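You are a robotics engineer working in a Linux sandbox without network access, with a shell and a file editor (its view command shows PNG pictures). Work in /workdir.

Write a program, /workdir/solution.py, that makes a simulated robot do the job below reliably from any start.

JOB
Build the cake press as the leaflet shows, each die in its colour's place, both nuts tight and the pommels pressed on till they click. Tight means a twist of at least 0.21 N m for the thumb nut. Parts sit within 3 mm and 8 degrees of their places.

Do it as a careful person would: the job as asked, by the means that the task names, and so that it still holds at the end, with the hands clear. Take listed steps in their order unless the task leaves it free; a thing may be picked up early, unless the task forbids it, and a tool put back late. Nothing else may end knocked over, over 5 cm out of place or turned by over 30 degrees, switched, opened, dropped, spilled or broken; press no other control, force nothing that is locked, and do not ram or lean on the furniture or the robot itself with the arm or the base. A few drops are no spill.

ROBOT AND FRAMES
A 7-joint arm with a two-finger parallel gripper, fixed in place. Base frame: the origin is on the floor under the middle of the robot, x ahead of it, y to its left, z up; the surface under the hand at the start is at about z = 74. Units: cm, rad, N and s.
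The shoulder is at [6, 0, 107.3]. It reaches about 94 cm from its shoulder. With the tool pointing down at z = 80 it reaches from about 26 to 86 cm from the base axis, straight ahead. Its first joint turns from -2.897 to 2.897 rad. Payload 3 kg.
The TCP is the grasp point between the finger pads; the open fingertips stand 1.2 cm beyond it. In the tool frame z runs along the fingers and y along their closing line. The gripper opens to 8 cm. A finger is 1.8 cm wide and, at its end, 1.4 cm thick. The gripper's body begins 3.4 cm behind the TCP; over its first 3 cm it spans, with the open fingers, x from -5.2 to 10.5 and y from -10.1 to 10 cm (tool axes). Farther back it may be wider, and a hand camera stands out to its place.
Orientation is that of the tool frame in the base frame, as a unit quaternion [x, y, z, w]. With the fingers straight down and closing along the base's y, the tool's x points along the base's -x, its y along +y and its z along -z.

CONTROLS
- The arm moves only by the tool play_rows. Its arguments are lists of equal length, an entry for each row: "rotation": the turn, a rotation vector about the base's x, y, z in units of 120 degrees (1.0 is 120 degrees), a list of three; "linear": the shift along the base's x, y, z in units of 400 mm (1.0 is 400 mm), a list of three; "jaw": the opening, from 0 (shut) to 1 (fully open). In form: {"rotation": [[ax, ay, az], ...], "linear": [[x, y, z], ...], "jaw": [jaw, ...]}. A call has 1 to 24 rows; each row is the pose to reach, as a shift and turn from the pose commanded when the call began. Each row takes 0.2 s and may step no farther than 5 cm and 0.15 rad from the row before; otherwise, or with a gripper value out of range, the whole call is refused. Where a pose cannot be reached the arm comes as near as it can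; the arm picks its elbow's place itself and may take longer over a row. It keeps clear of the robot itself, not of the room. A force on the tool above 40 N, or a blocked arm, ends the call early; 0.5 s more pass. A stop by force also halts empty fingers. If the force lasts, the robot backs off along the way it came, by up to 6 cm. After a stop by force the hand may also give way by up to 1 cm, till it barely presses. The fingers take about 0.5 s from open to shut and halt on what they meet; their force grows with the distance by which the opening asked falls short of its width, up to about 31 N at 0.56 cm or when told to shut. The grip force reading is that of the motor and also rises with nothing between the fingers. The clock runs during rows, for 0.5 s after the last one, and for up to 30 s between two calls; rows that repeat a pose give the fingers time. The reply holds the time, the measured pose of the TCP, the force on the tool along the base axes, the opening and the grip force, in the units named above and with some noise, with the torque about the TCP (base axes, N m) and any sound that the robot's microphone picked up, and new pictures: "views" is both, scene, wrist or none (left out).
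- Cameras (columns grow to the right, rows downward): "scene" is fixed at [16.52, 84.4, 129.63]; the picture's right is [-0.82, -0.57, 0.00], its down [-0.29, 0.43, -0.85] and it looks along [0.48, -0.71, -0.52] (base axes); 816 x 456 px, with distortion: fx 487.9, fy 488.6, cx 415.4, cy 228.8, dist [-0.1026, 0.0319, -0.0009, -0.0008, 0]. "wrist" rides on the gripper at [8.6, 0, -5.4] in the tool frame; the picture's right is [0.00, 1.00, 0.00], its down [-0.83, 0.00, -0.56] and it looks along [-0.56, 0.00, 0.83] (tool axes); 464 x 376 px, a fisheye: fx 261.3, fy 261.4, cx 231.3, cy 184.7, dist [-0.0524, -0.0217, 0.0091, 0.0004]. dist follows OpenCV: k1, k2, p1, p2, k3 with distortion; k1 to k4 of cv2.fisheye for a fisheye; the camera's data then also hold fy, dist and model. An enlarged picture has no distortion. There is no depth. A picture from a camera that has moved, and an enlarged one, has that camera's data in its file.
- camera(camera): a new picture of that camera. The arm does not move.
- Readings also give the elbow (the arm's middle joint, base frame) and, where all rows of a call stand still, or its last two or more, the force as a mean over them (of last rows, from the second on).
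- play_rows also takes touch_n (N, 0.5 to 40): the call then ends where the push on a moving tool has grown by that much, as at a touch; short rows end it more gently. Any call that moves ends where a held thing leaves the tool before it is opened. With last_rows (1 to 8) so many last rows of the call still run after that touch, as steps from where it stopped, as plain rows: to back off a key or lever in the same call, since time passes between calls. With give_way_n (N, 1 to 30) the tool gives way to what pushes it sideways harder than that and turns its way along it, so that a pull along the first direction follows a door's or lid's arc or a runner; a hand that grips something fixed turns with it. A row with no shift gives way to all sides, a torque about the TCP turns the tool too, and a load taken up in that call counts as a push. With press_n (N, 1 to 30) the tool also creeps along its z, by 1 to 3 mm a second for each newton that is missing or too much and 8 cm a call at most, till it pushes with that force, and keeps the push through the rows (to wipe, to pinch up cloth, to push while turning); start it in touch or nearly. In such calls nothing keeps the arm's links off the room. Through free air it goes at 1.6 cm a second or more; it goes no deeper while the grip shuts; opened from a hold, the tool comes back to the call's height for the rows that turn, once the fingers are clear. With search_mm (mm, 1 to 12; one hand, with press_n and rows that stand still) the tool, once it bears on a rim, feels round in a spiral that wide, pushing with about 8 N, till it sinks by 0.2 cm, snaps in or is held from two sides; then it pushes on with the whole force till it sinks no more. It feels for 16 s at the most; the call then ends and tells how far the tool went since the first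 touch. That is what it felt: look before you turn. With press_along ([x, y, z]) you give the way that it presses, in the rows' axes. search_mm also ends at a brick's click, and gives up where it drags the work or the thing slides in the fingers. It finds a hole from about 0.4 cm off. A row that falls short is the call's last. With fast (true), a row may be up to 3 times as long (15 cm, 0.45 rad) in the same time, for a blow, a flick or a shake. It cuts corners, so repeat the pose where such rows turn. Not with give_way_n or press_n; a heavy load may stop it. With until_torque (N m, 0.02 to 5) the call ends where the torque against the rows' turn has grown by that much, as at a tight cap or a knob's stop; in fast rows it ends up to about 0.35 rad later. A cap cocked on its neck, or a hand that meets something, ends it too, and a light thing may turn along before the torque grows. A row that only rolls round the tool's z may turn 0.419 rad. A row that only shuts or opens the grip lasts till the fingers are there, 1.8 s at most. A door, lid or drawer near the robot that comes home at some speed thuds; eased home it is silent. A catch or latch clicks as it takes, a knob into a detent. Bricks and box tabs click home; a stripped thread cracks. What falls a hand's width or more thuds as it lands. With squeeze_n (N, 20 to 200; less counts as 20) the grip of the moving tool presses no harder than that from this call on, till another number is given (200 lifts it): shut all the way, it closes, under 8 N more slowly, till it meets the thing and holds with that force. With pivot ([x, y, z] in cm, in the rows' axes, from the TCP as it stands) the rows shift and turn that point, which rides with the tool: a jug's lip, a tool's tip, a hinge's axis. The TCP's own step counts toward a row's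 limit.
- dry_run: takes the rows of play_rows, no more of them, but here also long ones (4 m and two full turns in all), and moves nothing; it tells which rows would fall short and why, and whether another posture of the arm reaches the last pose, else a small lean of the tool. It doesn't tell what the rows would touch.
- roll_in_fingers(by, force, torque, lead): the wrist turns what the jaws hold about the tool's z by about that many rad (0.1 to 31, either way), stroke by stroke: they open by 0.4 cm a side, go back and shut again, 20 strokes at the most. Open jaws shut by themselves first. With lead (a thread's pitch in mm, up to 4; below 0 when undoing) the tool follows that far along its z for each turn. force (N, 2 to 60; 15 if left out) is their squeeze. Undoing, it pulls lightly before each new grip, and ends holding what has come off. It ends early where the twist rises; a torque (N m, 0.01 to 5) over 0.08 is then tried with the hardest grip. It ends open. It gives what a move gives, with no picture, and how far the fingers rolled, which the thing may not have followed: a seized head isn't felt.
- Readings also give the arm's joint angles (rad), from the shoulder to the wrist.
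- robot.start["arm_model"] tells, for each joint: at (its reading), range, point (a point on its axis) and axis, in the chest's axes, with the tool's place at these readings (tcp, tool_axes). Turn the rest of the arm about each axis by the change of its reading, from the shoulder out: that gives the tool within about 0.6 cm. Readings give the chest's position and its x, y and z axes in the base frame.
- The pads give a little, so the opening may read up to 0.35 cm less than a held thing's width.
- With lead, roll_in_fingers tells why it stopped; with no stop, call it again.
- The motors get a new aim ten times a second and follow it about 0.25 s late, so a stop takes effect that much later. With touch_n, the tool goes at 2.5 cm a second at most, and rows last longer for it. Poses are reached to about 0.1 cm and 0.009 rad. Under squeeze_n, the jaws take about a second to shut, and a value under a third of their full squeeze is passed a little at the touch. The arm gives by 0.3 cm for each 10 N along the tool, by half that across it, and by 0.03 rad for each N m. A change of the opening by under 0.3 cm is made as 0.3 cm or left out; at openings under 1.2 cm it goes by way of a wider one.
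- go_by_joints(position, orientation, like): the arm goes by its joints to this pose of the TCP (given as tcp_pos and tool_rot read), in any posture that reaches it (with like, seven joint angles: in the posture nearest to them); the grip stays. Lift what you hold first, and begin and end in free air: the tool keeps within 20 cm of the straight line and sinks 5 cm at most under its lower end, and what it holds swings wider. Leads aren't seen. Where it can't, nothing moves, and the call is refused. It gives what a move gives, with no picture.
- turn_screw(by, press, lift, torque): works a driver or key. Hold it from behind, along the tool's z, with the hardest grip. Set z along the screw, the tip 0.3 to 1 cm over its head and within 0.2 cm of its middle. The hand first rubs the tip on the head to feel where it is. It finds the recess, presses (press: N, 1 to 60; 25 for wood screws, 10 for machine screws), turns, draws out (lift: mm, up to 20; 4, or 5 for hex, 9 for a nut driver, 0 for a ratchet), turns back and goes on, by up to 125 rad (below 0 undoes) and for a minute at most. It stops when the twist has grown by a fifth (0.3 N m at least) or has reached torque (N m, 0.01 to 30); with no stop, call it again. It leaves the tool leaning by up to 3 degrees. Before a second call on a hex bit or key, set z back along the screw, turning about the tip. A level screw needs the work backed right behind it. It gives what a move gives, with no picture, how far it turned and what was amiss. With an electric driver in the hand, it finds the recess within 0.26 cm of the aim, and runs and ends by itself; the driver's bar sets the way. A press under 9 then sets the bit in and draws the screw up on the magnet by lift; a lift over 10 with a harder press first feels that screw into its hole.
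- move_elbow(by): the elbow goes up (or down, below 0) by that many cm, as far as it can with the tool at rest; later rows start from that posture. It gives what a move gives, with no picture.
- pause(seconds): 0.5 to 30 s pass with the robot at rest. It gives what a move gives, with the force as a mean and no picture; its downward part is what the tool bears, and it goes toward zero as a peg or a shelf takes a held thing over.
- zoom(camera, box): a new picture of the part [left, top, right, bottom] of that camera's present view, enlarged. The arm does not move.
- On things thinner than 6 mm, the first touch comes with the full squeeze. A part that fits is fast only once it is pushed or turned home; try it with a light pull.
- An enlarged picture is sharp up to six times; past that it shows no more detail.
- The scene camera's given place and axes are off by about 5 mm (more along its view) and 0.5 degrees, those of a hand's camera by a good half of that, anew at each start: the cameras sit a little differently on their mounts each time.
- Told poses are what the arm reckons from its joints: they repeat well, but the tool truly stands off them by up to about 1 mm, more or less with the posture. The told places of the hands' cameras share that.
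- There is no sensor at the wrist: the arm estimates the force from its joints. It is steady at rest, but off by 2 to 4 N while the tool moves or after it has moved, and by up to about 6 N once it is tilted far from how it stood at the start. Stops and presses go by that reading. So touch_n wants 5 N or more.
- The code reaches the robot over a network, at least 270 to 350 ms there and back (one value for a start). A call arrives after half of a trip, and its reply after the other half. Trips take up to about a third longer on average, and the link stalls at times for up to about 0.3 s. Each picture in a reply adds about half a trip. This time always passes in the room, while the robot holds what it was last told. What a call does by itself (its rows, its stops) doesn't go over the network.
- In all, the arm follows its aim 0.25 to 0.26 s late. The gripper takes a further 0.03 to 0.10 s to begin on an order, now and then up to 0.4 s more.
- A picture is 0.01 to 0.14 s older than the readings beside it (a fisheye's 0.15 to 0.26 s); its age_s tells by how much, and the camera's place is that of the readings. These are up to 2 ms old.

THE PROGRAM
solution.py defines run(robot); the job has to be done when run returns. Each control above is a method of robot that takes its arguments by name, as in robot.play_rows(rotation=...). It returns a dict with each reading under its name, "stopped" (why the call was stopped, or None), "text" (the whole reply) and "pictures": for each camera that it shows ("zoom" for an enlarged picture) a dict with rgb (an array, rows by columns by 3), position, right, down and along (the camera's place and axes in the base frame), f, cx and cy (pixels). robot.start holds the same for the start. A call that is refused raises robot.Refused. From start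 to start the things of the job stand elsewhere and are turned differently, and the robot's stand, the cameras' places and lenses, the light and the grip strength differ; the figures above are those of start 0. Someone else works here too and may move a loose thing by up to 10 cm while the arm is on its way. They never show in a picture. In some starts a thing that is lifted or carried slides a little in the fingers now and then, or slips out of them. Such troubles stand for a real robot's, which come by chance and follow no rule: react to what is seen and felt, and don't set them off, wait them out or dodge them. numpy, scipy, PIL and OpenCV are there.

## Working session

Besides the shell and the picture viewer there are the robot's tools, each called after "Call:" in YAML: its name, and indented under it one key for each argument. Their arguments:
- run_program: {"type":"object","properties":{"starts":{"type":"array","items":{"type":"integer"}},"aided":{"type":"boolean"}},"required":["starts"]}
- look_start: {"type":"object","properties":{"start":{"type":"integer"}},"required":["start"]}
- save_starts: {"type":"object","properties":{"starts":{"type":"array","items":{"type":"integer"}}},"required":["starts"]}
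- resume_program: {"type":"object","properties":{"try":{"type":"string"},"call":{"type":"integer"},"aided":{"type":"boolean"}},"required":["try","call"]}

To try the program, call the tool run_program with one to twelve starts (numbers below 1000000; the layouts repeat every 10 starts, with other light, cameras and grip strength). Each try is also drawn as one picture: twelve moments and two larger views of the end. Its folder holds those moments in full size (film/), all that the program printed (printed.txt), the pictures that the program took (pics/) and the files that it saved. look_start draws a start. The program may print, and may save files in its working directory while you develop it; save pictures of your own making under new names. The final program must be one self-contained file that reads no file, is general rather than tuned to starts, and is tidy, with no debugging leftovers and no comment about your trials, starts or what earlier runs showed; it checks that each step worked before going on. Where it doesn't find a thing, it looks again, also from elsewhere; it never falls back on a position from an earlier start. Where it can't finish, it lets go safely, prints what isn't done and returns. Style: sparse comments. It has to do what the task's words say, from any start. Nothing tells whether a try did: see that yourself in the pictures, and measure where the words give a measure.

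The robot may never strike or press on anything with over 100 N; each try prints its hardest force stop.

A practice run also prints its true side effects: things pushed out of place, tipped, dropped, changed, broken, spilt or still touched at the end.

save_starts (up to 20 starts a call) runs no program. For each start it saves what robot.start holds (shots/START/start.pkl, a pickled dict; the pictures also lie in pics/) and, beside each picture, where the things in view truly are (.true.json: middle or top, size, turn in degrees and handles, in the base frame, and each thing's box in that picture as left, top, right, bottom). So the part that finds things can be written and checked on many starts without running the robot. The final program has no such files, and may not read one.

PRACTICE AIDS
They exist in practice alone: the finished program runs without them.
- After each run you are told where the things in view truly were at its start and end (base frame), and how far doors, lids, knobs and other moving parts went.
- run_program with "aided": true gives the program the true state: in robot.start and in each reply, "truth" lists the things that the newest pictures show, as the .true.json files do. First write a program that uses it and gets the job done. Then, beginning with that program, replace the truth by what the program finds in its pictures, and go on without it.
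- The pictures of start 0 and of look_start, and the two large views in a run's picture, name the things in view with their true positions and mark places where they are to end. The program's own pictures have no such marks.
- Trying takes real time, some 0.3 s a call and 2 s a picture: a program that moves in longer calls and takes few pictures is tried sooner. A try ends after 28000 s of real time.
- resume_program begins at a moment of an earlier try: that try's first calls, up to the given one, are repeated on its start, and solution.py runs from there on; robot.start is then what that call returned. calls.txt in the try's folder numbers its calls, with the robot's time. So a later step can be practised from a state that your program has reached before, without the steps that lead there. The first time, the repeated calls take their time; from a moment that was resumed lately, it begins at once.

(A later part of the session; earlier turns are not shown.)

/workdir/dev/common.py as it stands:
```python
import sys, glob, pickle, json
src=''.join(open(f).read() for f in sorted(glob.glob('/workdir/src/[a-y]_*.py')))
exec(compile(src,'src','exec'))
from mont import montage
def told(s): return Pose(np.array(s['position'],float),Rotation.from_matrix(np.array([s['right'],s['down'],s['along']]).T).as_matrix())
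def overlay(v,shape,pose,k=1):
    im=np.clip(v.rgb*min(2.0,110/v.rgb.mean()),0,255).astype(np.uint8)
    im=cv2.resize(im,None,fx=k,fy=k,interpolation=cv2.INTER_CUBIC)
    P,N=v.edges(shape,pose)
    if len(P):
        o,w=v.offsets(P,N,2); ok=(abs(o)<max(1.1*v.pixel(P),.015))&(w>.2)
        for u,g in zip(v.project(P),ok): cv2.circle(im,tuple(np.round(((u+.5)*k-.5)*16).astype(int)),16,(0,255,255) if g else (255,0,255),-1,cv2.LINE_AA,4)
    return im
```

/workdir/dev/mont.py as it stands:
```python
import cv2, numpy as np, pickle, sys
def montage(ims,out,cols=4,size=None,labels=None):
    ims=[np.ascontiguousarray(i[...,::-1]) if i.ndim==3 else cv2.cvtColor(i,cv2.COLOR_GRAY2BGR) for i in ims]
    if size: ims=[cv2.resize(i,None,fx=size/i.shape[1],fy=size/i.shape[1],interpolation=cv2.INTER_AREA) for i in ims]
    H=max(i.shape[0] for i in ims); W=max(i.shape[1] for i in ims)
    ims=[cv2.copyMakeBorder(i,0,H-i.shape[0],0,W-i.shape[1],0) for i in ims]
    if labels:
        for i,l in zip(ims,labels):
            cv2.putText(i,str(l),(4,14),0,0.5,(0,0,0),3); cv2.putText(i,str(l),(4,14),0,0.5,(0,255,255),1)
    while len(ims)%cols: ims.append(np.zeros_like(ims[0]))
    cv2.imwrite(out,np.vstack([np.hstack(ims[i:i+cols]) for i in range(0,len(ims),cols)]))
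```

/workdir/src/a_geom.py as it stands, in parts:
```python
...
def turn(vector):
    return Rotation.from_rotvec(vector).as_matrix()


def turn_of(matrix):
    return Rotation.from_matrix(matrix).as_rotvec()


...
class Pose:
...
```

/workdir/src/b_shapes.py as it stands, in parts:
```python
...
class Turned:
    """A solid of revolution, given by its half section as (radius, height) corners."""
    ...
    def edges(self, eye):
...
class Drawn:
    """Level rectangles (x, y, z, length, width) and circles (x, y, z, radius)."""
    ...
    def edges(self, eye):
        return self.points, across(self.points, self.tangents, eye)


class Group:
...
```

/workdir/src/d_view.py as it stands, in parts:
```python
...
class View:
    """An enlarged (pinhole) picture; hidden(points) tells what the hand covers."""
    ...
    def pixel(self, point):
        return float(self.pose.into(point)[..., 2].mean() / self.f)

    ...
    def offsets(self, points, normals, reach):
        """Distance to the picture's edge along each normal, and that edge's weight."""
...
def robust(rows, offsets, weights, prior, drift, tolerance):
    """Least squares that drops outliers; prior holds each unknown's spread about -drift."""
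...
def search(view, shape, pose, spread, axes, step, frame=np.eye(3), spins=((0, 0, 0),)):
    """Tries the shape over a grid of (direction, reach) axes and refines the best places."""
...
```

View /tmp/m0.png

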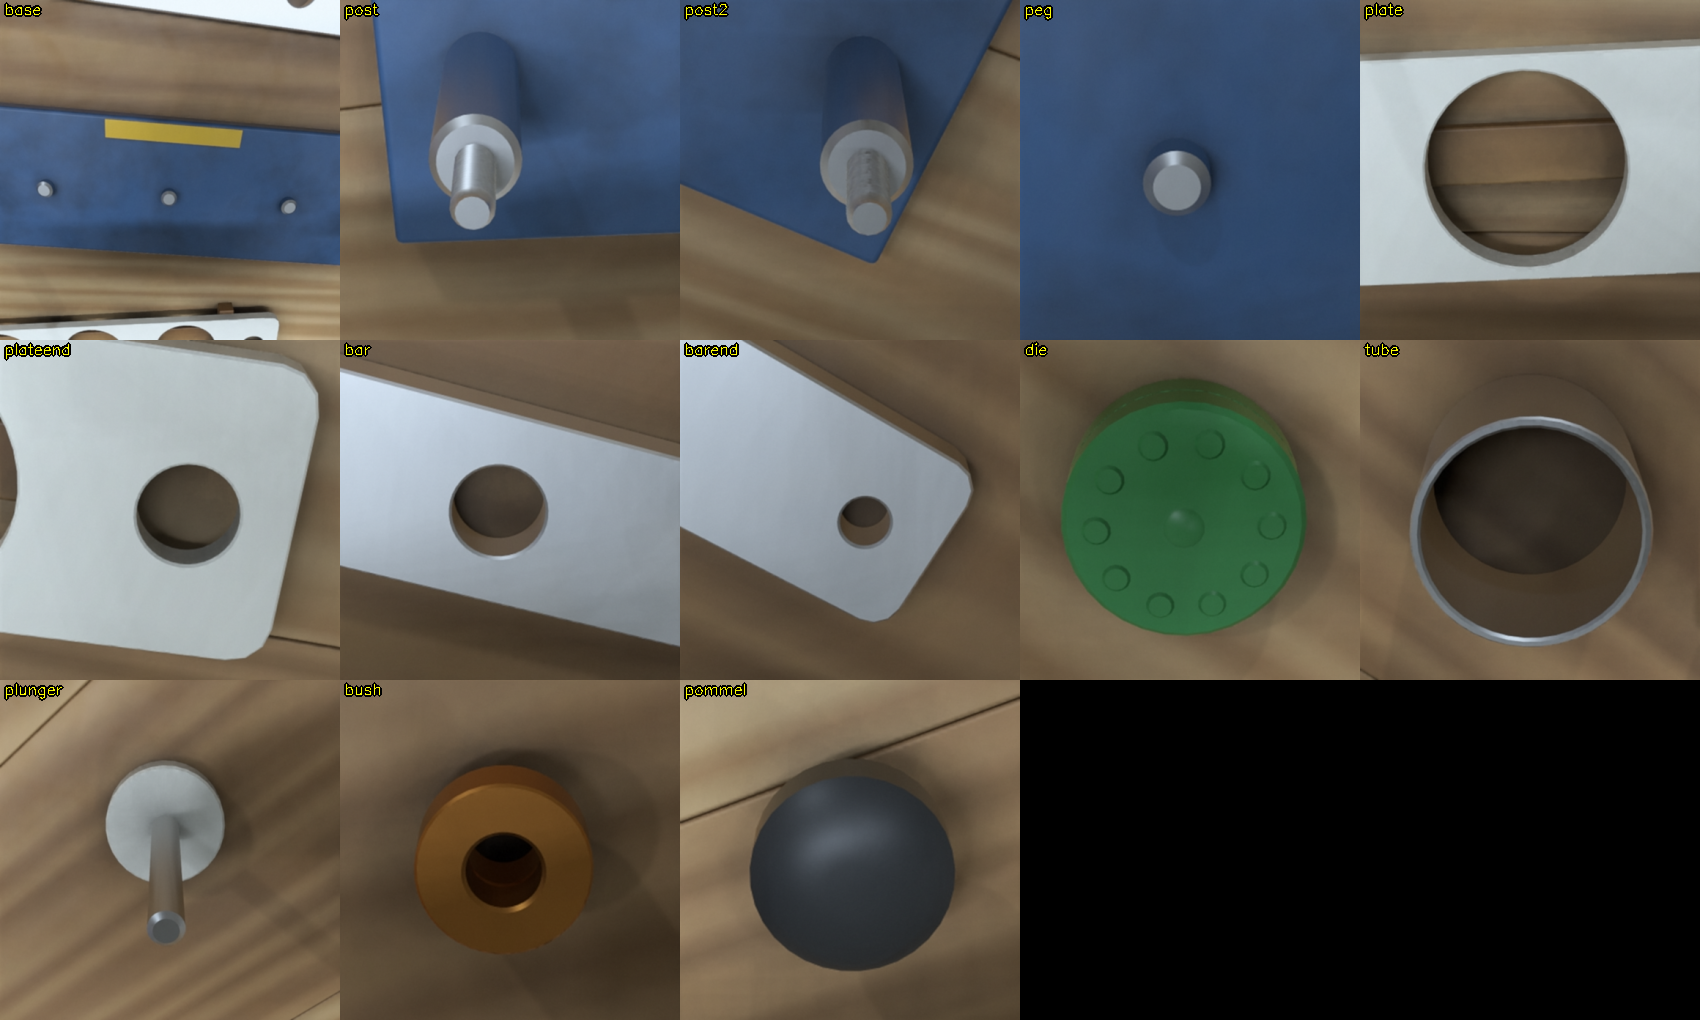

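```bash
cd /workdir/dev && cat > dims.py <<'E'
from common import *
from scipy.spatial import cKDTree
def solve(items,P,sig,M0,iters=(6,4,3,2,2,2),free_mount=False,verbose=True):
    """items: (shot, fn(P)->(shape,pose)). P dict of params, sig dict of prior sigmas"""
    keys=list(sig); P0=dict(P); P=dict(P); M=M0
    for reach in iters:
        A=[];b=[];w=[];px=[]
        cache={}
        def get(fn,k):
            if (fn,k) not in cache:
                Q=dict(P)
                if k: Q[k]+=1e-3 if not k.endswith('yaw') else 1e-4
                cache[fn,k]=fn(Q)
            return cache[fn,k]
        for s,fn in items:
            v=s.setdefault('view',View(s,told(s))); v.pose=told(s)@M
            pts,nr=v.edges(*get(fn,None))
            if len(pts)<12: continue
            o,ww=v.offsets(pts,nr,reach*max(1,0.012/v.pixel(pts))**.5); J=np.zeros((len(pts),len(keys)+6))
            for j,k in enumerate(keys):
                p1,_=v.edges(*get(fn,k)); d,i=cKDTree(p1).query(pts)
                J[:,j]=((p1[i]-pts)*nr).sum(1)/(1e-3 if not k.endswith('yaw') else 1e-4); ww=ww*(d<0.01)
            J[:,-6:]=-np.hstack([nr@v.pose.R,np.cross(pts-v.pose.p,nr)@v.pose.R])
            A.append(J);b.append(o);w.append(ww);px.append(np.full(len(o),max(v.pixel(pts),.015)))
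        A,b,w,px=(np.concatenate(x) for x in (A,b,w,px))
        pr=np.array([sig[k] for k in keys]+([.5]*3+[.02]*3 if free_mount else [1e-6]*6))
        st=robust(A,b,w,pr,np.array([P[k]-P0[k] for k in keys]+[0]*6),px*(0.8+.4*reach))
        for k,d in zip(keys,st): P[k]+=d
        M=M@Pose(st[-6:-3],turn(st[-3:]))
    res=b-A@st
    if verbose: print({k:round(P[k],3) for k in keys},'inl',round(float(np.mean(abs(res)<px)),2))
    if free_mount: print('mount',np.round(M.p,3),np.round(np.degrees(turn_of(M.R)),3))
    return P,M
def show(items,P,M,out,cols=4,size=None):
    ims=[]
    for s,fn in items:
        v=View(s,told(s)@M); ims.append(overlay(v,*fn(P)))
    montage(ims,out,cols,size=size)
M0=Pose(np.array([0.05,-0.15,0.27]),turn(np.radians([-0.1,0.3,-0.3])))
E
cat > d1.py <<'E'
from dims import *
S=pickle.load(open('../runs/004_start0/shots.pkl','rb'))
def base(P):
    post=Turned((0,0),(P['pr'],0),(P['pr'],P['ph']-P['pc']),(P['pr']-P['pc'],P['ph']),(P['sr'],P['ph']),(P['sr'],P['sh']-P['sc']),(P['sr']-P['sc'],P['sh']),(0,P['sh']),above=3)
    peg=Turned((0,0),(P['gr'],0),(P['gr'],P['gh']-P['gc']),(P['gr']-P['gc'],P['gh']),(0,P['gh']),above=.1)
    g=Group((Drawn([(0,P['sy'],P['sz'],P['sl'],P['sw'])]),(0,0,0)),*[(peg,(k*P['pitch'],0,0)) for k in(-1,0,1)],*[(post,(k*P['span'],0,0)) for k in(-1,1)])
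    return g,Pose(np.array([P['x'],P['y'],P['z']]),turn(Z*P['yaw']))
P=dict(x=59.45,y=6.47,z=75.6,yaw=np.radians(-95),sy=-3.9,sz=0,sl=8,sw=1,pitch=7,span=13,pr=.9,ph=6.4,pc=.12,sr=.4,sh=8.6,sc=.1,gr=.5,gh=.6,gc=.15)
items=[(s,base) for s in S[:21]]
sig={k:.3 for k in P if k not in('sz',)}
P,M=solve(items,P,sig,M0,free_mount=True)
show([items[i] for i in(0,3,15,18,19,20)],P,M,'/tmp/m0.png',3)
E
python d1.py
```

```text
{'x': np.float64(59.328), 'y': np.float64(6.459), 'z': np.float64(75.64), 'yaw': np.float64(-1.658), 'sy': np.float64(-3.833), 'sl': np.float64(8.085), 'sw': np.float64(1.016), 'pitch': np.float64(7.171), 'span': np.float64(13.006), 'pr': np.float64(0.914), 'ph': np.float64(6.723), 'pc': np.float64(0.174), 'sr': np.float64(0.395), 'sh': np.float64(9.048), 'sc': np.float64(0.046), 'gr': np.float64(0.355), 'gh': np.float64(0.645), 'gc': np.float64(0.029)} inl 0.58
mount [-0.01  -0.012  0.072] [0.03  0.241 0.031]
```

View /tmp/m0.png

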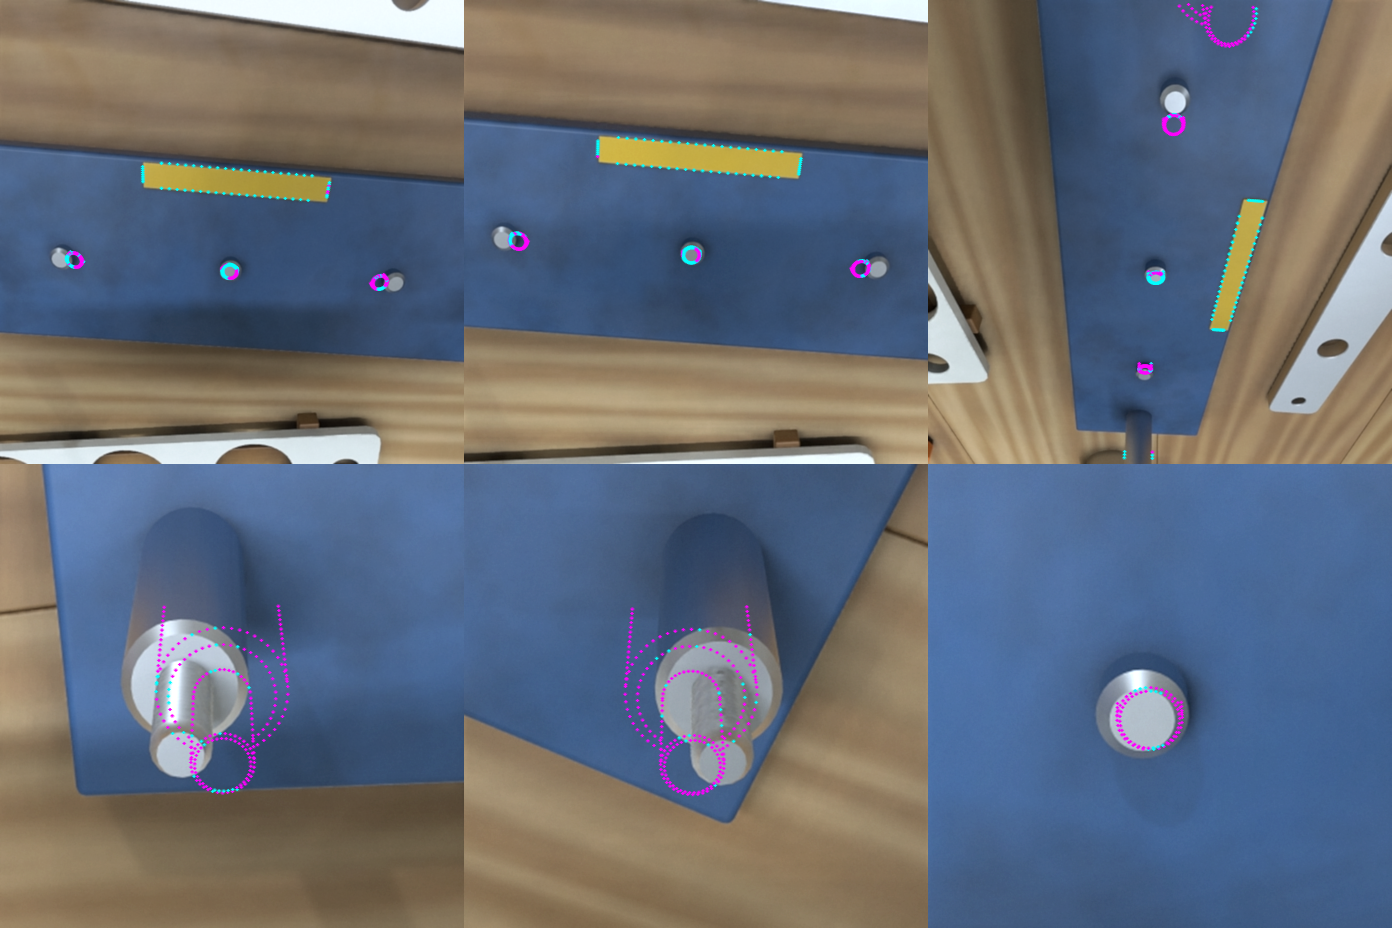

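```bash
cd /workdir/dev && sed -i 's/print({k:round(P\[k\],3) for k in keys}/print(" ".join(f"{k}={P[k]:.3f}" for k in keys)/' dims.py && sed -i 's/pitch=7,span=13,/pitch=8,span=13.5,/; s/^P,M=solve(items,P,sig,M0,free_mount=True)/P,M=solve(items,P,{k:.3 for k in ("x","y","z","yaw","sy","pitch","span")},M0,iters=(8,6,4))\nP,M=solve(items,P,sig,M0,free_mount=True,iters=(4,3,3,2,2,2))/' d1.py && python d1.py
```

```text
x=59.318 y=6.456 z=75.551 yaw=-1.653 sy=-3.797 pitch=7.836 span=13.475 inl 0.48
x=59.336 y=6.439 z=75.654 yaw=-1.655 sy=-3.798 sl=8.004 sw=1.005 pitch=7.793 span=13.480 pr=0.899 ph=6.121 pc=0.153 sr=0.395 sh=8.546 sc=0.096 gr=0.344 gh=0.625 gc=-0.003 inl 0.77
mount [ 0.106 -0.057  0.318] [ 0.042  0.034 -0.145]
```

View /tmp/m0.png

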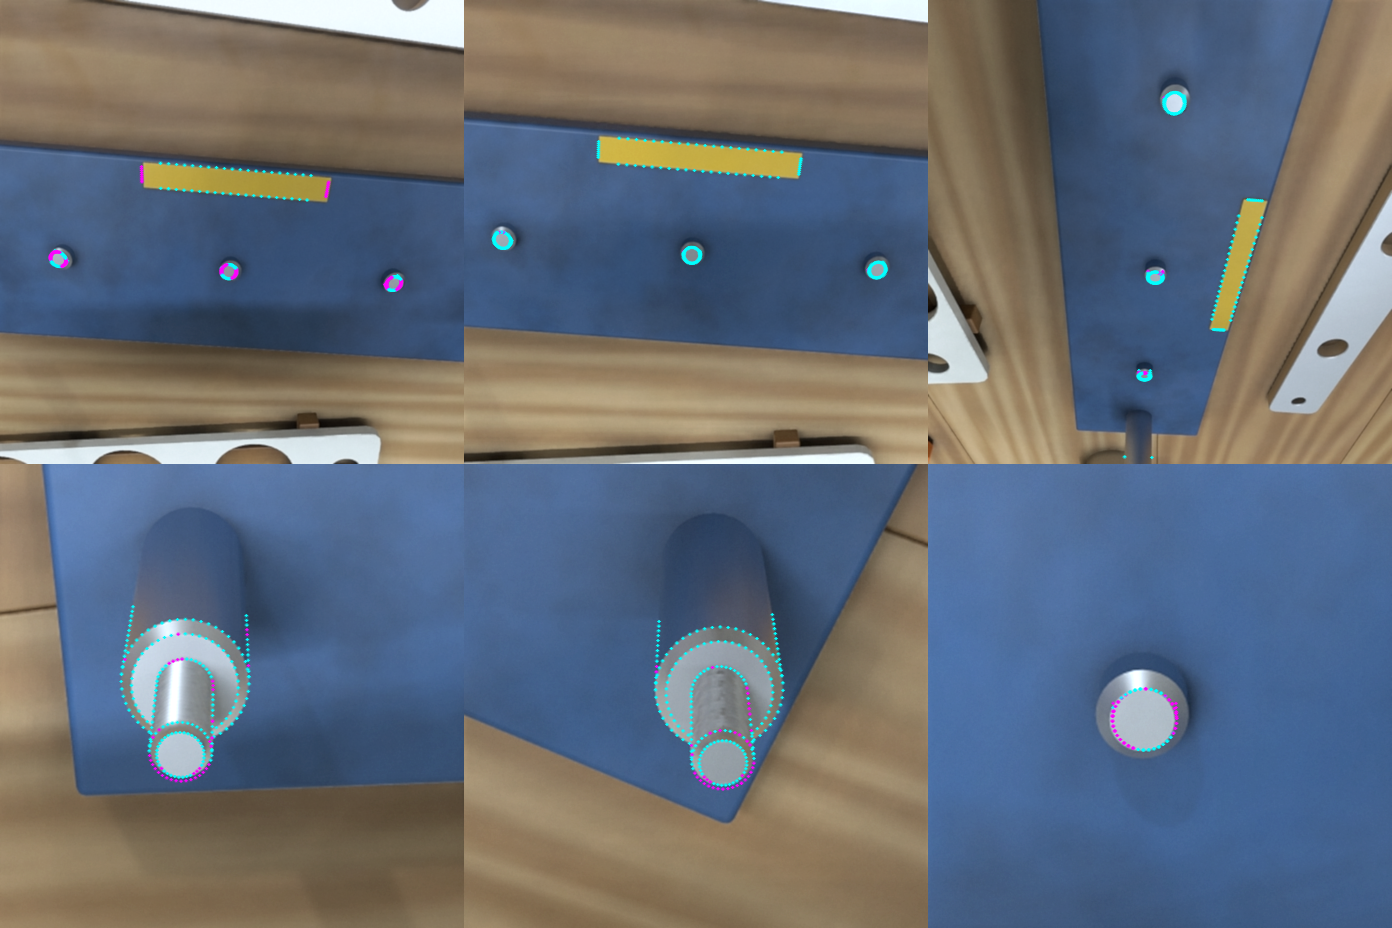

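```bash
cd /workdir/dev && cat > d2.py <<'E'
from dims import *
S=pickle.load(open('../runs/004_start0/shots.pkl','rb')); T=pickle.load(open('../runs/006_start0/shots.pkl','rb'))
M=Pose(np.array([0.08,-0.1,0.3]),turn(np.radians([0,0.12,-0.2])))
def slab(P):
    return Drawn([(0,0,P['t'],P['L'],P['W'])],[(k*7.8,0,P['t'],P['r1']) for k in(-1,0,1)]+[(k*13.5,0,P['t'],P['r2']) for k in(-1,1)]),Pose(np.array([P['x'],P['y'],P['z']]),turn(Z*P['yaw']))
out=[]
for tags,P in((('plate','plateend'),dict(x=73.3,y=0,z=75.2,yaw=np.radians(-87),t=.8,L=31,W=5.8,r1=2.5,r2=.97)),(('bar','barend'),dict(x=48,y=5.5,z=74,yaw=np.radians(83),t=1,L=30,W=3.6,r1=.85,r2=.47))):
    items=[(s,slab) for s in S if s['tag'] in tags]
    P,_=solve(items,P,dict(x=.3,y=.3,yaw=.02),M,iters=(10,8,6,4),verbose=False)
    P,_=solve(items,P,{k:.3 for k in('x','y','yaw','L','W','r1','r2')},M,iters=(4,3,2,2))
    out+=[overlay(View(s,told(s)@M),*slab(P)) for s,_ in items]
montage(out,'/tmp/m0.png',4,size=400)
for i,s in enumerate(T): print(i,s['tag'],np.round(s['p'],1),s['opening'],end=' | ')
montage([T[i]['rgb'] for i in range(len(T)) if T[i]['tag'].split()[-1] in('low','held','scene') and not T[i]['tag'].startswith('yellow')],'/tmp/m1.png',6,size=300)
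E
python d2.py
```

```text
x=73.081 y=-0.011 yaw=-1.521 L=30.874 W=5.747 r1=2.509 r2=0.988 inl 0.88
x=47.811 y=5.339 yaw=1.454 L=29.936 W=3.556 r1=0.876 r2=0.474 inl 0.89
0 green top [38.8 16.8 88.4] 8.0 | 1 green mid [33.5 16.7 78.8] 8.0 | 2 green low [33.5 16.7 75.7] 8.0 | 3 green held [33.5 16.7 80.7] 4.26 | 4 green scene [33.5 16.7 80.7] 4.26 | 5 yellow top [44.8 42.6 88.4] 7.96 | 6 yellow mid [39.5 42.6 78.7] 7.96 | 7 yellow low [39.5 42.6 75.7] 7.96 | 8 yellow held [39.5 42.5 80.7] 4.3 | 9 yellow scene [39.5 42.5 80.7] 4.3 | 10 nut top [52.7 48.8 88.4] 8.0 | 11 nut mid [50.8 43.8 78.7] 8.0 | 12 nut low [50.8 43.8 75.7] 8.0 | 13 nut held [50.8 43.8 80.7] 3.04 | 14 nut scene [50.8 43.8 80.7] 3.04 | 15 tube top [57.5 34.6 89.4] 7.96 | 16 tube mid [52.6 36.4 80. ] 7.96 | 17 tube low [52.6 36.4 77. ] 7.96 | 18 tube held [52.6 36.4 82. ] 4.83 | 19 tube scene [52.6 36.4 82. ] 4.83 | 20 bush top [ 55.7 -17.9  88.4] 8.0 | 21 bush mid [ 50.7 -16.   78.8] 8.0 | 22 bush low [ 50.6 -16.2  75.8] 8.0 | 23 bush held [ 50.7 -16.2  80.8] 2.48 | 24 bush scene [ 50.7 -16.2  80.8] 2.48 | 25 pommel top [ 82.  -25.6  89. ] 8.0 | 26 pommel mid [ 76.6 -25.6  79.3] 8.0 | 27 pommel low [ 76.6 -25.6  76.4] 8.0 | 28 pommel held [ 76.6 -25.6  81.4] 2.81 | 29 pommel scene [ 76.6 -25.6  81.4] 2.81 | 30 plunger top [ 52.9 -36.4  92.4] 8.0 | 31 plunger mid [ 48.2 -33.8  85. ] 8.0 | 32 plunger low [ 48.2 -33.8  82. ] 8.0 | 33 plunger held [ 48.2 -33.8  87. ] 0.99 | 34 plunger scene [ 48.2 -33.8  87. ] 0.99 | 
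```

View /tmp/m0.png

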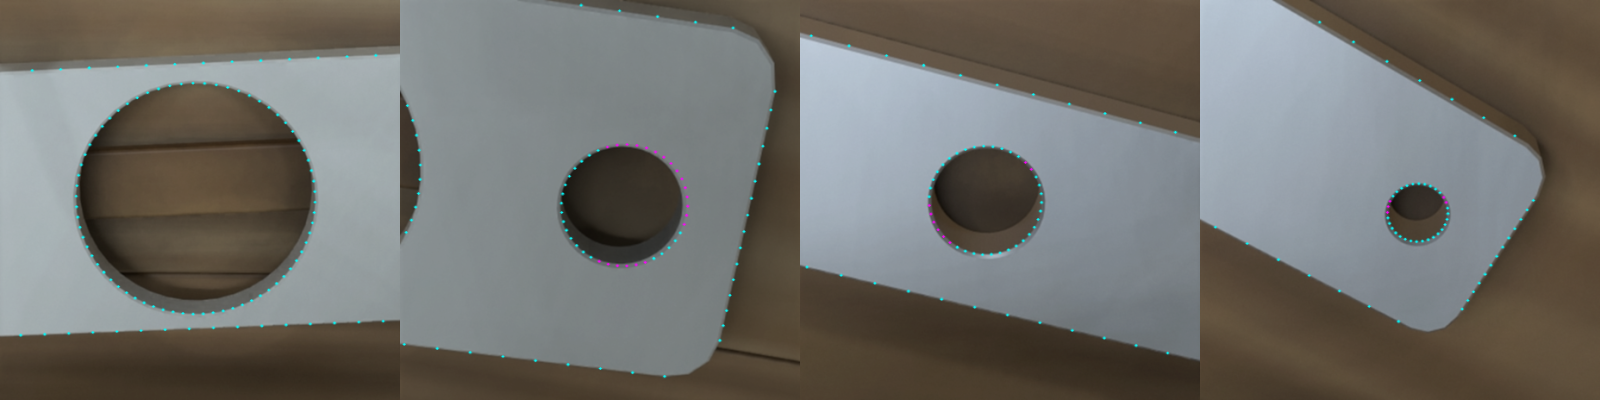

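View /tmp/m1.png

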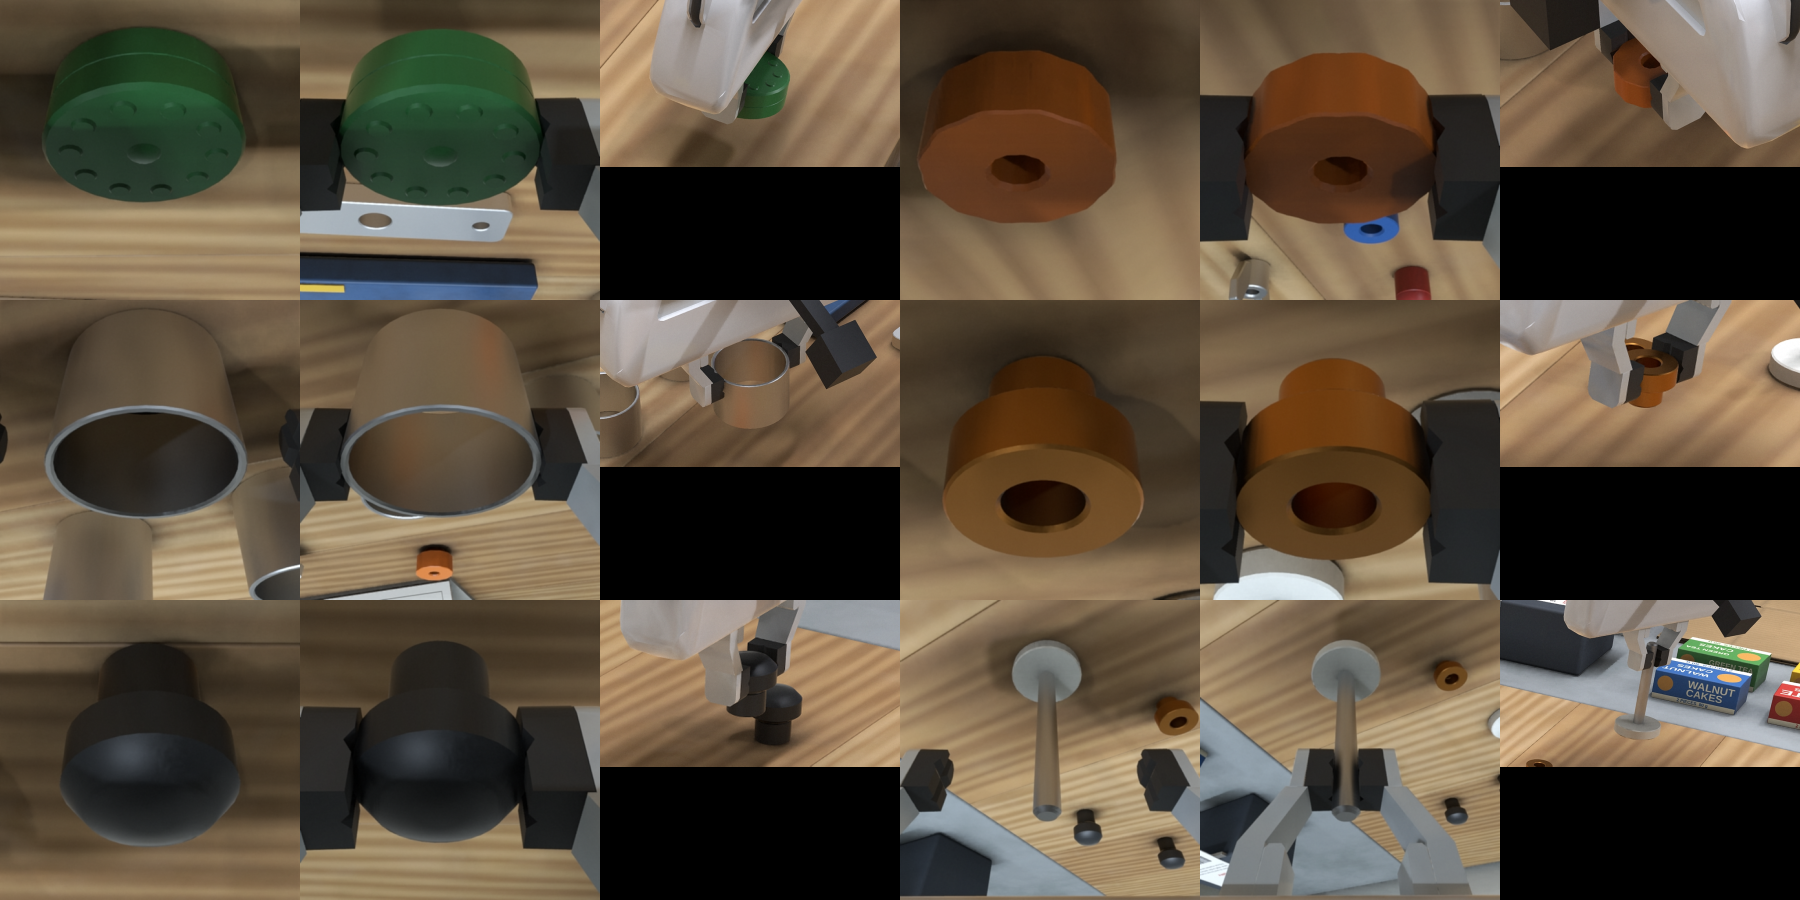

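```bash
cd /workdir/dev && cat > d3.py <<'E'
from dims import *
T=pickle.load(open('../runs/006_start0/shots.pkl','rb'))
M=Pose(np.array([0.08,-0.1,0.3]),turn(np.radians([0,0.12,-0.2])))
def at(P,k): return Pose(np.array([P[k+'x'],P[k+'y'],P['z']]))
def die(k): return lambda P:(Turned((0,0),(2.2,0),(2.2,P['dh']-P['dc']),(2.2-P['dc'],P['dh']),(0,P['dh'])),at(P,k))
def tube(P): return Turned((P['ti'],0),(2.45,0),(2.45,P['th']),(P['ti'],P['th'])),at(P,'t')
def nut(P): return Turned((.4,0),(P['nr'],0),(P['nr'],P['nh']),(P['ni'],P['nh'])),at(P,'n')
def bush(P): return Turned((.55,0),(P['bs'],0),(P['bs'],P['bu']),(1.3,P['bu']),(1.3,P['bh']-P['bc']),(1.3-P['bc'],P['bh']),(P['bi']+P['bd'],P['bh']),(P['bi'],P['bh']-P['bd'])),at(P,'b')
def pommel(P):
    r,h=1.5,P['mh']-P['mr']; R=(r*r+h*h)/2/h; a=np.linspace(np.arcsin(r/R),0,6)
    return Turned((0,0),(P['mn'],0),(P['mn'],P['mu']),(1.5,P['mu']),*zip(R*np.sin(a),P['mh']-R+R*np.cos(a))),at(P,'m')
def plunger(P): return Turned((0,0),(P['pr'],0),(P['pr'],P['pd']),(.5,P['pd']),(.5,P['ph']-P['pc']),(.5-P['pc'],P['ph']),(0,P['ph'])),at(P,'p')
F=dict(green=(die('g'),'g',[33.5,16.7]),yellow=(die('y'),'y',[39.5,42.6]),tube=(tube,'t',[52.6,36.4]),nut=(nut,'n',[50.8,43.8]),bush=(bush,'b',[50.7,-16.1]),pommel=(pommel,'m',[76.6,-25.6]),plunger=(plunger,'p',[48.2,-33.8]))
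D=dict(dh=1.6,dc=.1,ti=2.27,th=3.4,nr=1.55,nh=1.6,ni=.42,bs=.8,bu=.9,bh=1.9,bc=.05,bi=.54,bd=.06,mh=2.9,mr=2.3,mn=.92,mu=1.4,pr=2.2,pd=.8,ph=9.2,pc=.15)
P=dict(D,z=74.); items=[]
for k,(fn,c,xy) in F.items():
    P[c+'x'],P[c+'y']=xy
    sh=[s for s in T if s['tag'] in(k+' top',k+' mid',k+' low')]
    p,q=search(View(sh[0],told(sh[0])@M),*fn(P),[1,1,0,0,0,0],[(X,.4),(Y,.4)],.07); P[c+'x'],P[c+'y']=p.p[:2]
    items+=[(s,fn) for s in sh]
sig={k:.3 for k in P}
P,M=solve(items,P,{k:.3 for k in P if k not in D},M,iters=(8,6,4),verbose=False)
P,M=solve(items,P,sig,M,iters=(10,8,6,4,3,2,2),free_mount=True)
show([items[i] for i in(0,2,6,8,9,11,12,14,15,17,18,20)],P,M,'/tmp/m0.png',4,size=420)
E
time python d3.py
```

```text
dh=1.456 dc=0.006 ti=2.251 th=3.278 nr=1.601 nh=1.621 ni=0.435 bs=0.785 bu=0.969 bh=1.824 bc=0.043 bi=0.553 bd=0.062 mh=3.030 mr=2.302 mn=1.015 mu=1.505 pr=2.199 pd=0.811 ph=9.101 pc=0.151 z=73.510 gx=33.331 gy=16.651 yx=39.313 yy=42.524 tx=52.408 ty=36.448 nx=51.001 ny=43.394 bx=50.628 by=-16.086 mx=76.586 my=-25.496 px=48.203 py=-33.812 inl 0.77
mount [ 0.063 -0.46   0.761] [-0.153  0.093 -0.061]
real	0m11.563s
user	0m12.171s
sys	0m0.465s
```

View /tmp/m0.png

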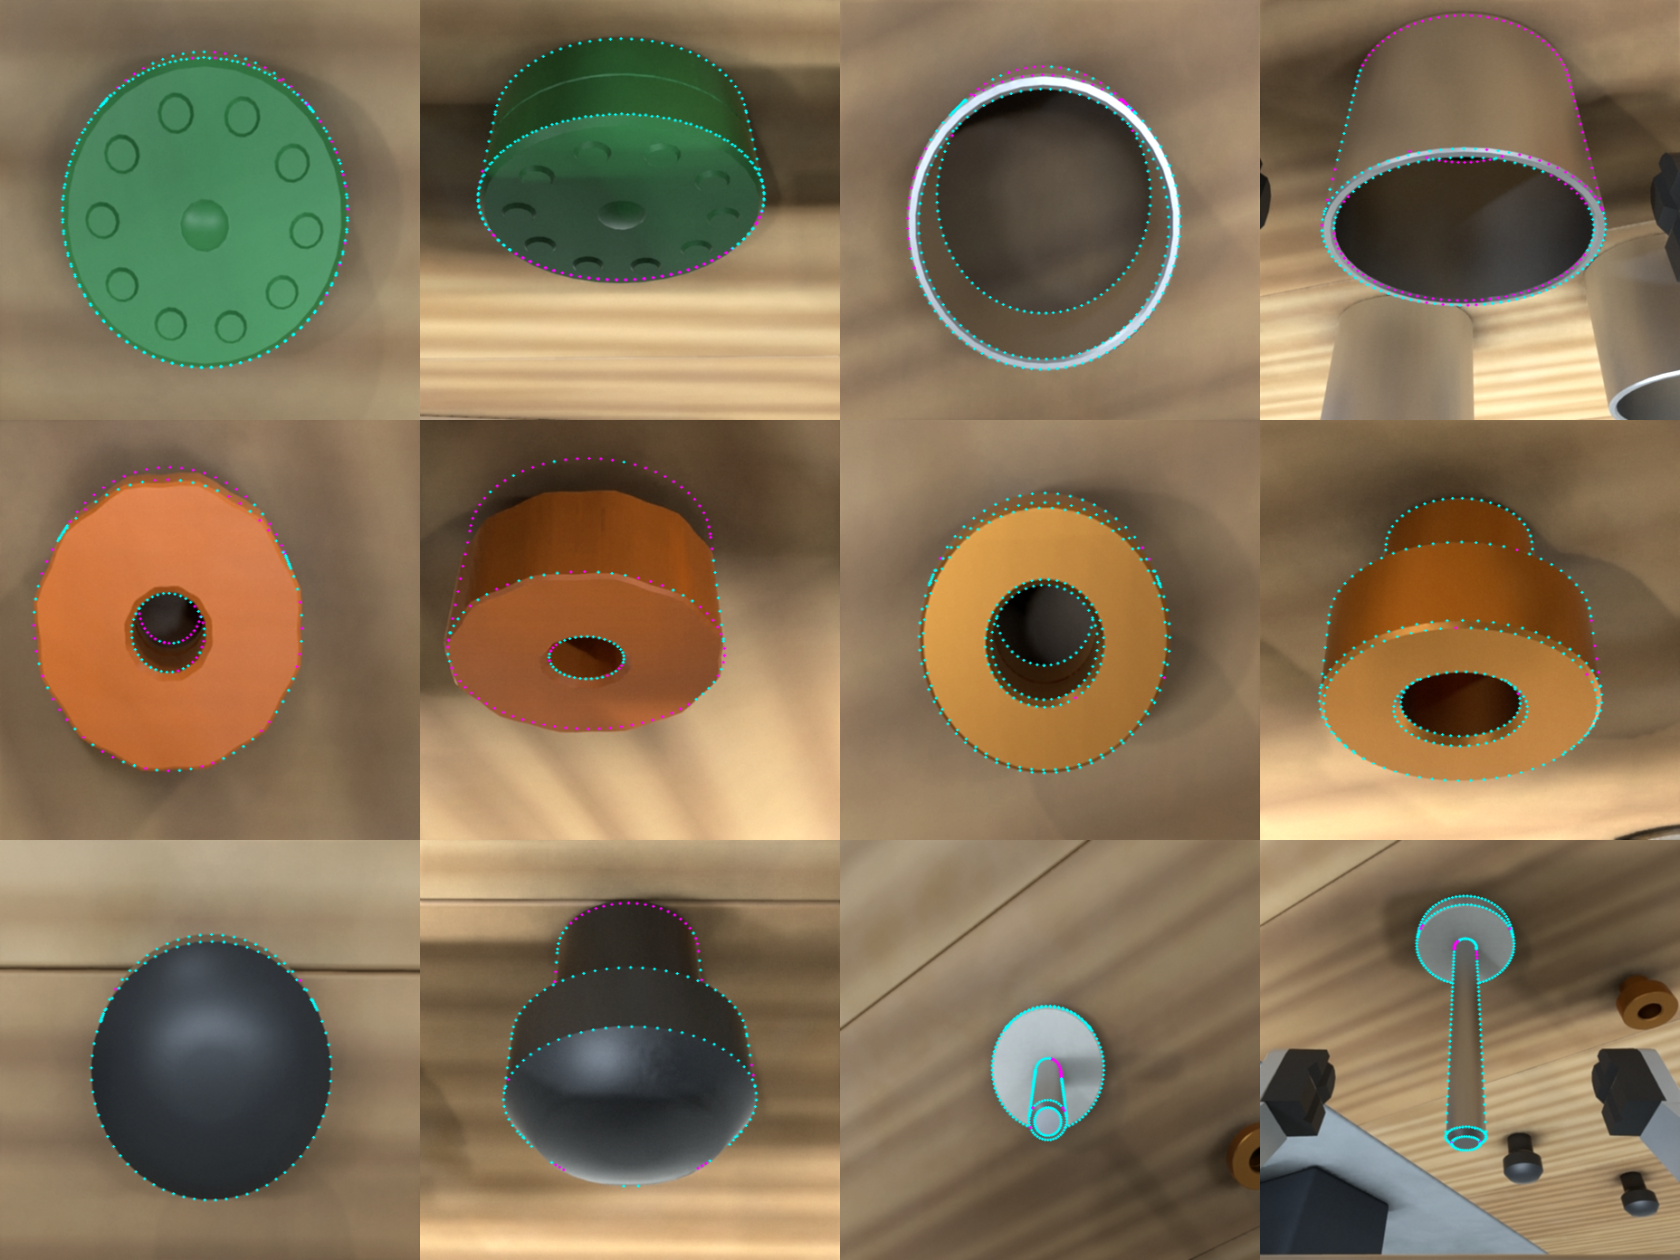

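```bash
cd /workdir/dev && cat > d4.py <<'E'
from dims import *
T=pickle.load(open('../runs/006_start0/shots.pkl','rb'))
M=Pose(np.array([0.06,-0.1,0.23]),turn(np.radians([-0.15,0.1,-0.1])))
def at(P,k): return Pose(np.array([P[k+'x'],P[k+'y'],P[k+'z']]))
def die(k): return lambda P:(Turned((0,P['db']),(P['dr'],P['db']),(P['dr'],P['dh']-P['dc']),(P['dr']-P['dc'],P['dh']),(0,P['dh'])),at(P,k))
def tube(P): return Turned((P['ti'],P['tb']),(P['tr'],P['tb']),(P['tr'],3.4-P['tc']),(P['tr']-P['tc'],3.4),(P['ti']+P['tc'],3.4),(P['ti'],3.4-P['tc'])),at(P,'t')
def nut(P): return Turned((P['ni'],P['nu']),(P['nr'],P['nu']),(P['nr'],P['nh']-.05),(P['nr']-.05,P['nh']),(P['ni']+P['nc'],P['nh']),(P['ni'],P['nh']-P['nc'])),at(P,'n')
def bush(P): return Turned((P['bi'],P['bb']),(P['bs'],P['bb']),(P['bs'],P['bu']),(P['br'],P['bu']),(P['br'],1.9-P['bc']),(P['br']-P['bc'],1.9),(P['bi']+P['bd'],1.9),(P['bi'],1.9-P['bd'])),at(P,'b')
def pommel(P):
    r,h=P['mw'],P['mh']-P['mr']; R=(r*r+h*h)/2/h; a=np.linspace(np.arcsin(r/R),0,6)
    return Turned((0,P['mb']),(P['mn'],P['mb']),(P['mn'],P['mu']),(r,P['mu']),*zip(R*np.sin(a),P['mh']-R+R*np.cos(a))),at(P,'m')
def plunger(P): return Turned((0,P['pb']),(P['pr'],P['pb']),(P['pr'],P['pd']),(P['ps'],P['pd']),(P['ps'],9.2-P['pc']),(P['ps']-P['pc'],9.2),(0,9.2)),at(P,'p')
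F=dict(green=(die('g'),'g',[33.5,16.7]),yellow=(die('y'),'y',[39.5,42.6]),tube=(tube,'t',[52.6,36.4]),nut=(nut,'n',[50.8,43.8]),bush=(bush,'b',[50.7,-16.1]),pommel=(pommel,'m',[76.6,-25.6]),plunger=(plunger,'p',[48.2,-33.8]))
D=dict(db=.08,dr=2.2,dh=1.6,dc=.08,ti=2.25,tr=2.45,tb=.05,tc=.03,nr=1.6,nh=1.7,nu=.55,ni=.43,nc=.08,bs=.79,bb=.08,br=1.3,bu=1.05,bc=.04,bi=.55,bd=.06,mh=3.1,mw=1.5,mr=2.4,mn=1,mu=1.6,mb=.08,pr=2.2,pb=.08,ps=.5,pd=.9,pc=.15)
P=dict(D); items=[]
for k,(fn,c,xy) in F.items():
    P[c+'x'],P[c+'y']=xy; P[c+'z']=74.
    sh=[s for s in T if s['tag'] in(k+' top',k+' mid',k+' low')]
    p,q=search(View(sh[0],told(sh[0])@M),*fn(P),[1,1,0,0,0,0],[(X,.4),(Y,.4)],.07); P[c+'x'],P[c+'y']=p.p[:2]
    items+=[(s,fn) for s in sh]
sig={k:.3 for k in P if k not in('nz','mz','gz','yz')}
P,M=solve(items,P,{k:.3 for k in P if k not in D and k[1]!='z'},M,iters=(6,4,3),verbose=False,free_mount=True)
P,M=solve(items,P,sig,M,iters=(4,3,3,2,2,2),free_mount=True)
show([items[i] for i in(0,2,6,8,9,11,12,14,15,17,18,20)],P,M,'/tmp/m0.png',4,size=420)
E
time python d4.py
```

```text
mount [ 0.082 -0.162  0.276] [-0.103  0.088 -0.071]
db=0.069 dr=2.199 dh=1.552 dc=0.022 ti=2.257 tr=2.464 tb=0.054 tc=0.041 nr=1.609 nh=1.740 nu=0.580 ni=0.442 nc=0.085 bs=0.795 bb=0.095 br=1.296 bu=1.041 bc=0.040 bi=0.552 bd=0.062 mh=3.099 mw=1.495 mr=2.378 mn=0.971 mu=1.576 mb=-0.042 pr=2.199 pb=0.152 ps=0.498 pd=0.914 pc=0.150 gx=33.258 gy=16.720 yx=39.237 yy=42.593 tx=52.363 ty=36.543 tz=73.982 nx=50.910 ny=43.349 bx=50.578 by=-15.992 bz=73.995 mx=76.505 my=-25.427 px=48.166 py=-33.709 pz=73.975 inl 0.76
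mount [ 0.131 -0.201  0.261] [-0.12   0.107 -0.065]
real	0m13.055s
user	0m13.694s
sys	0m0.455s
```

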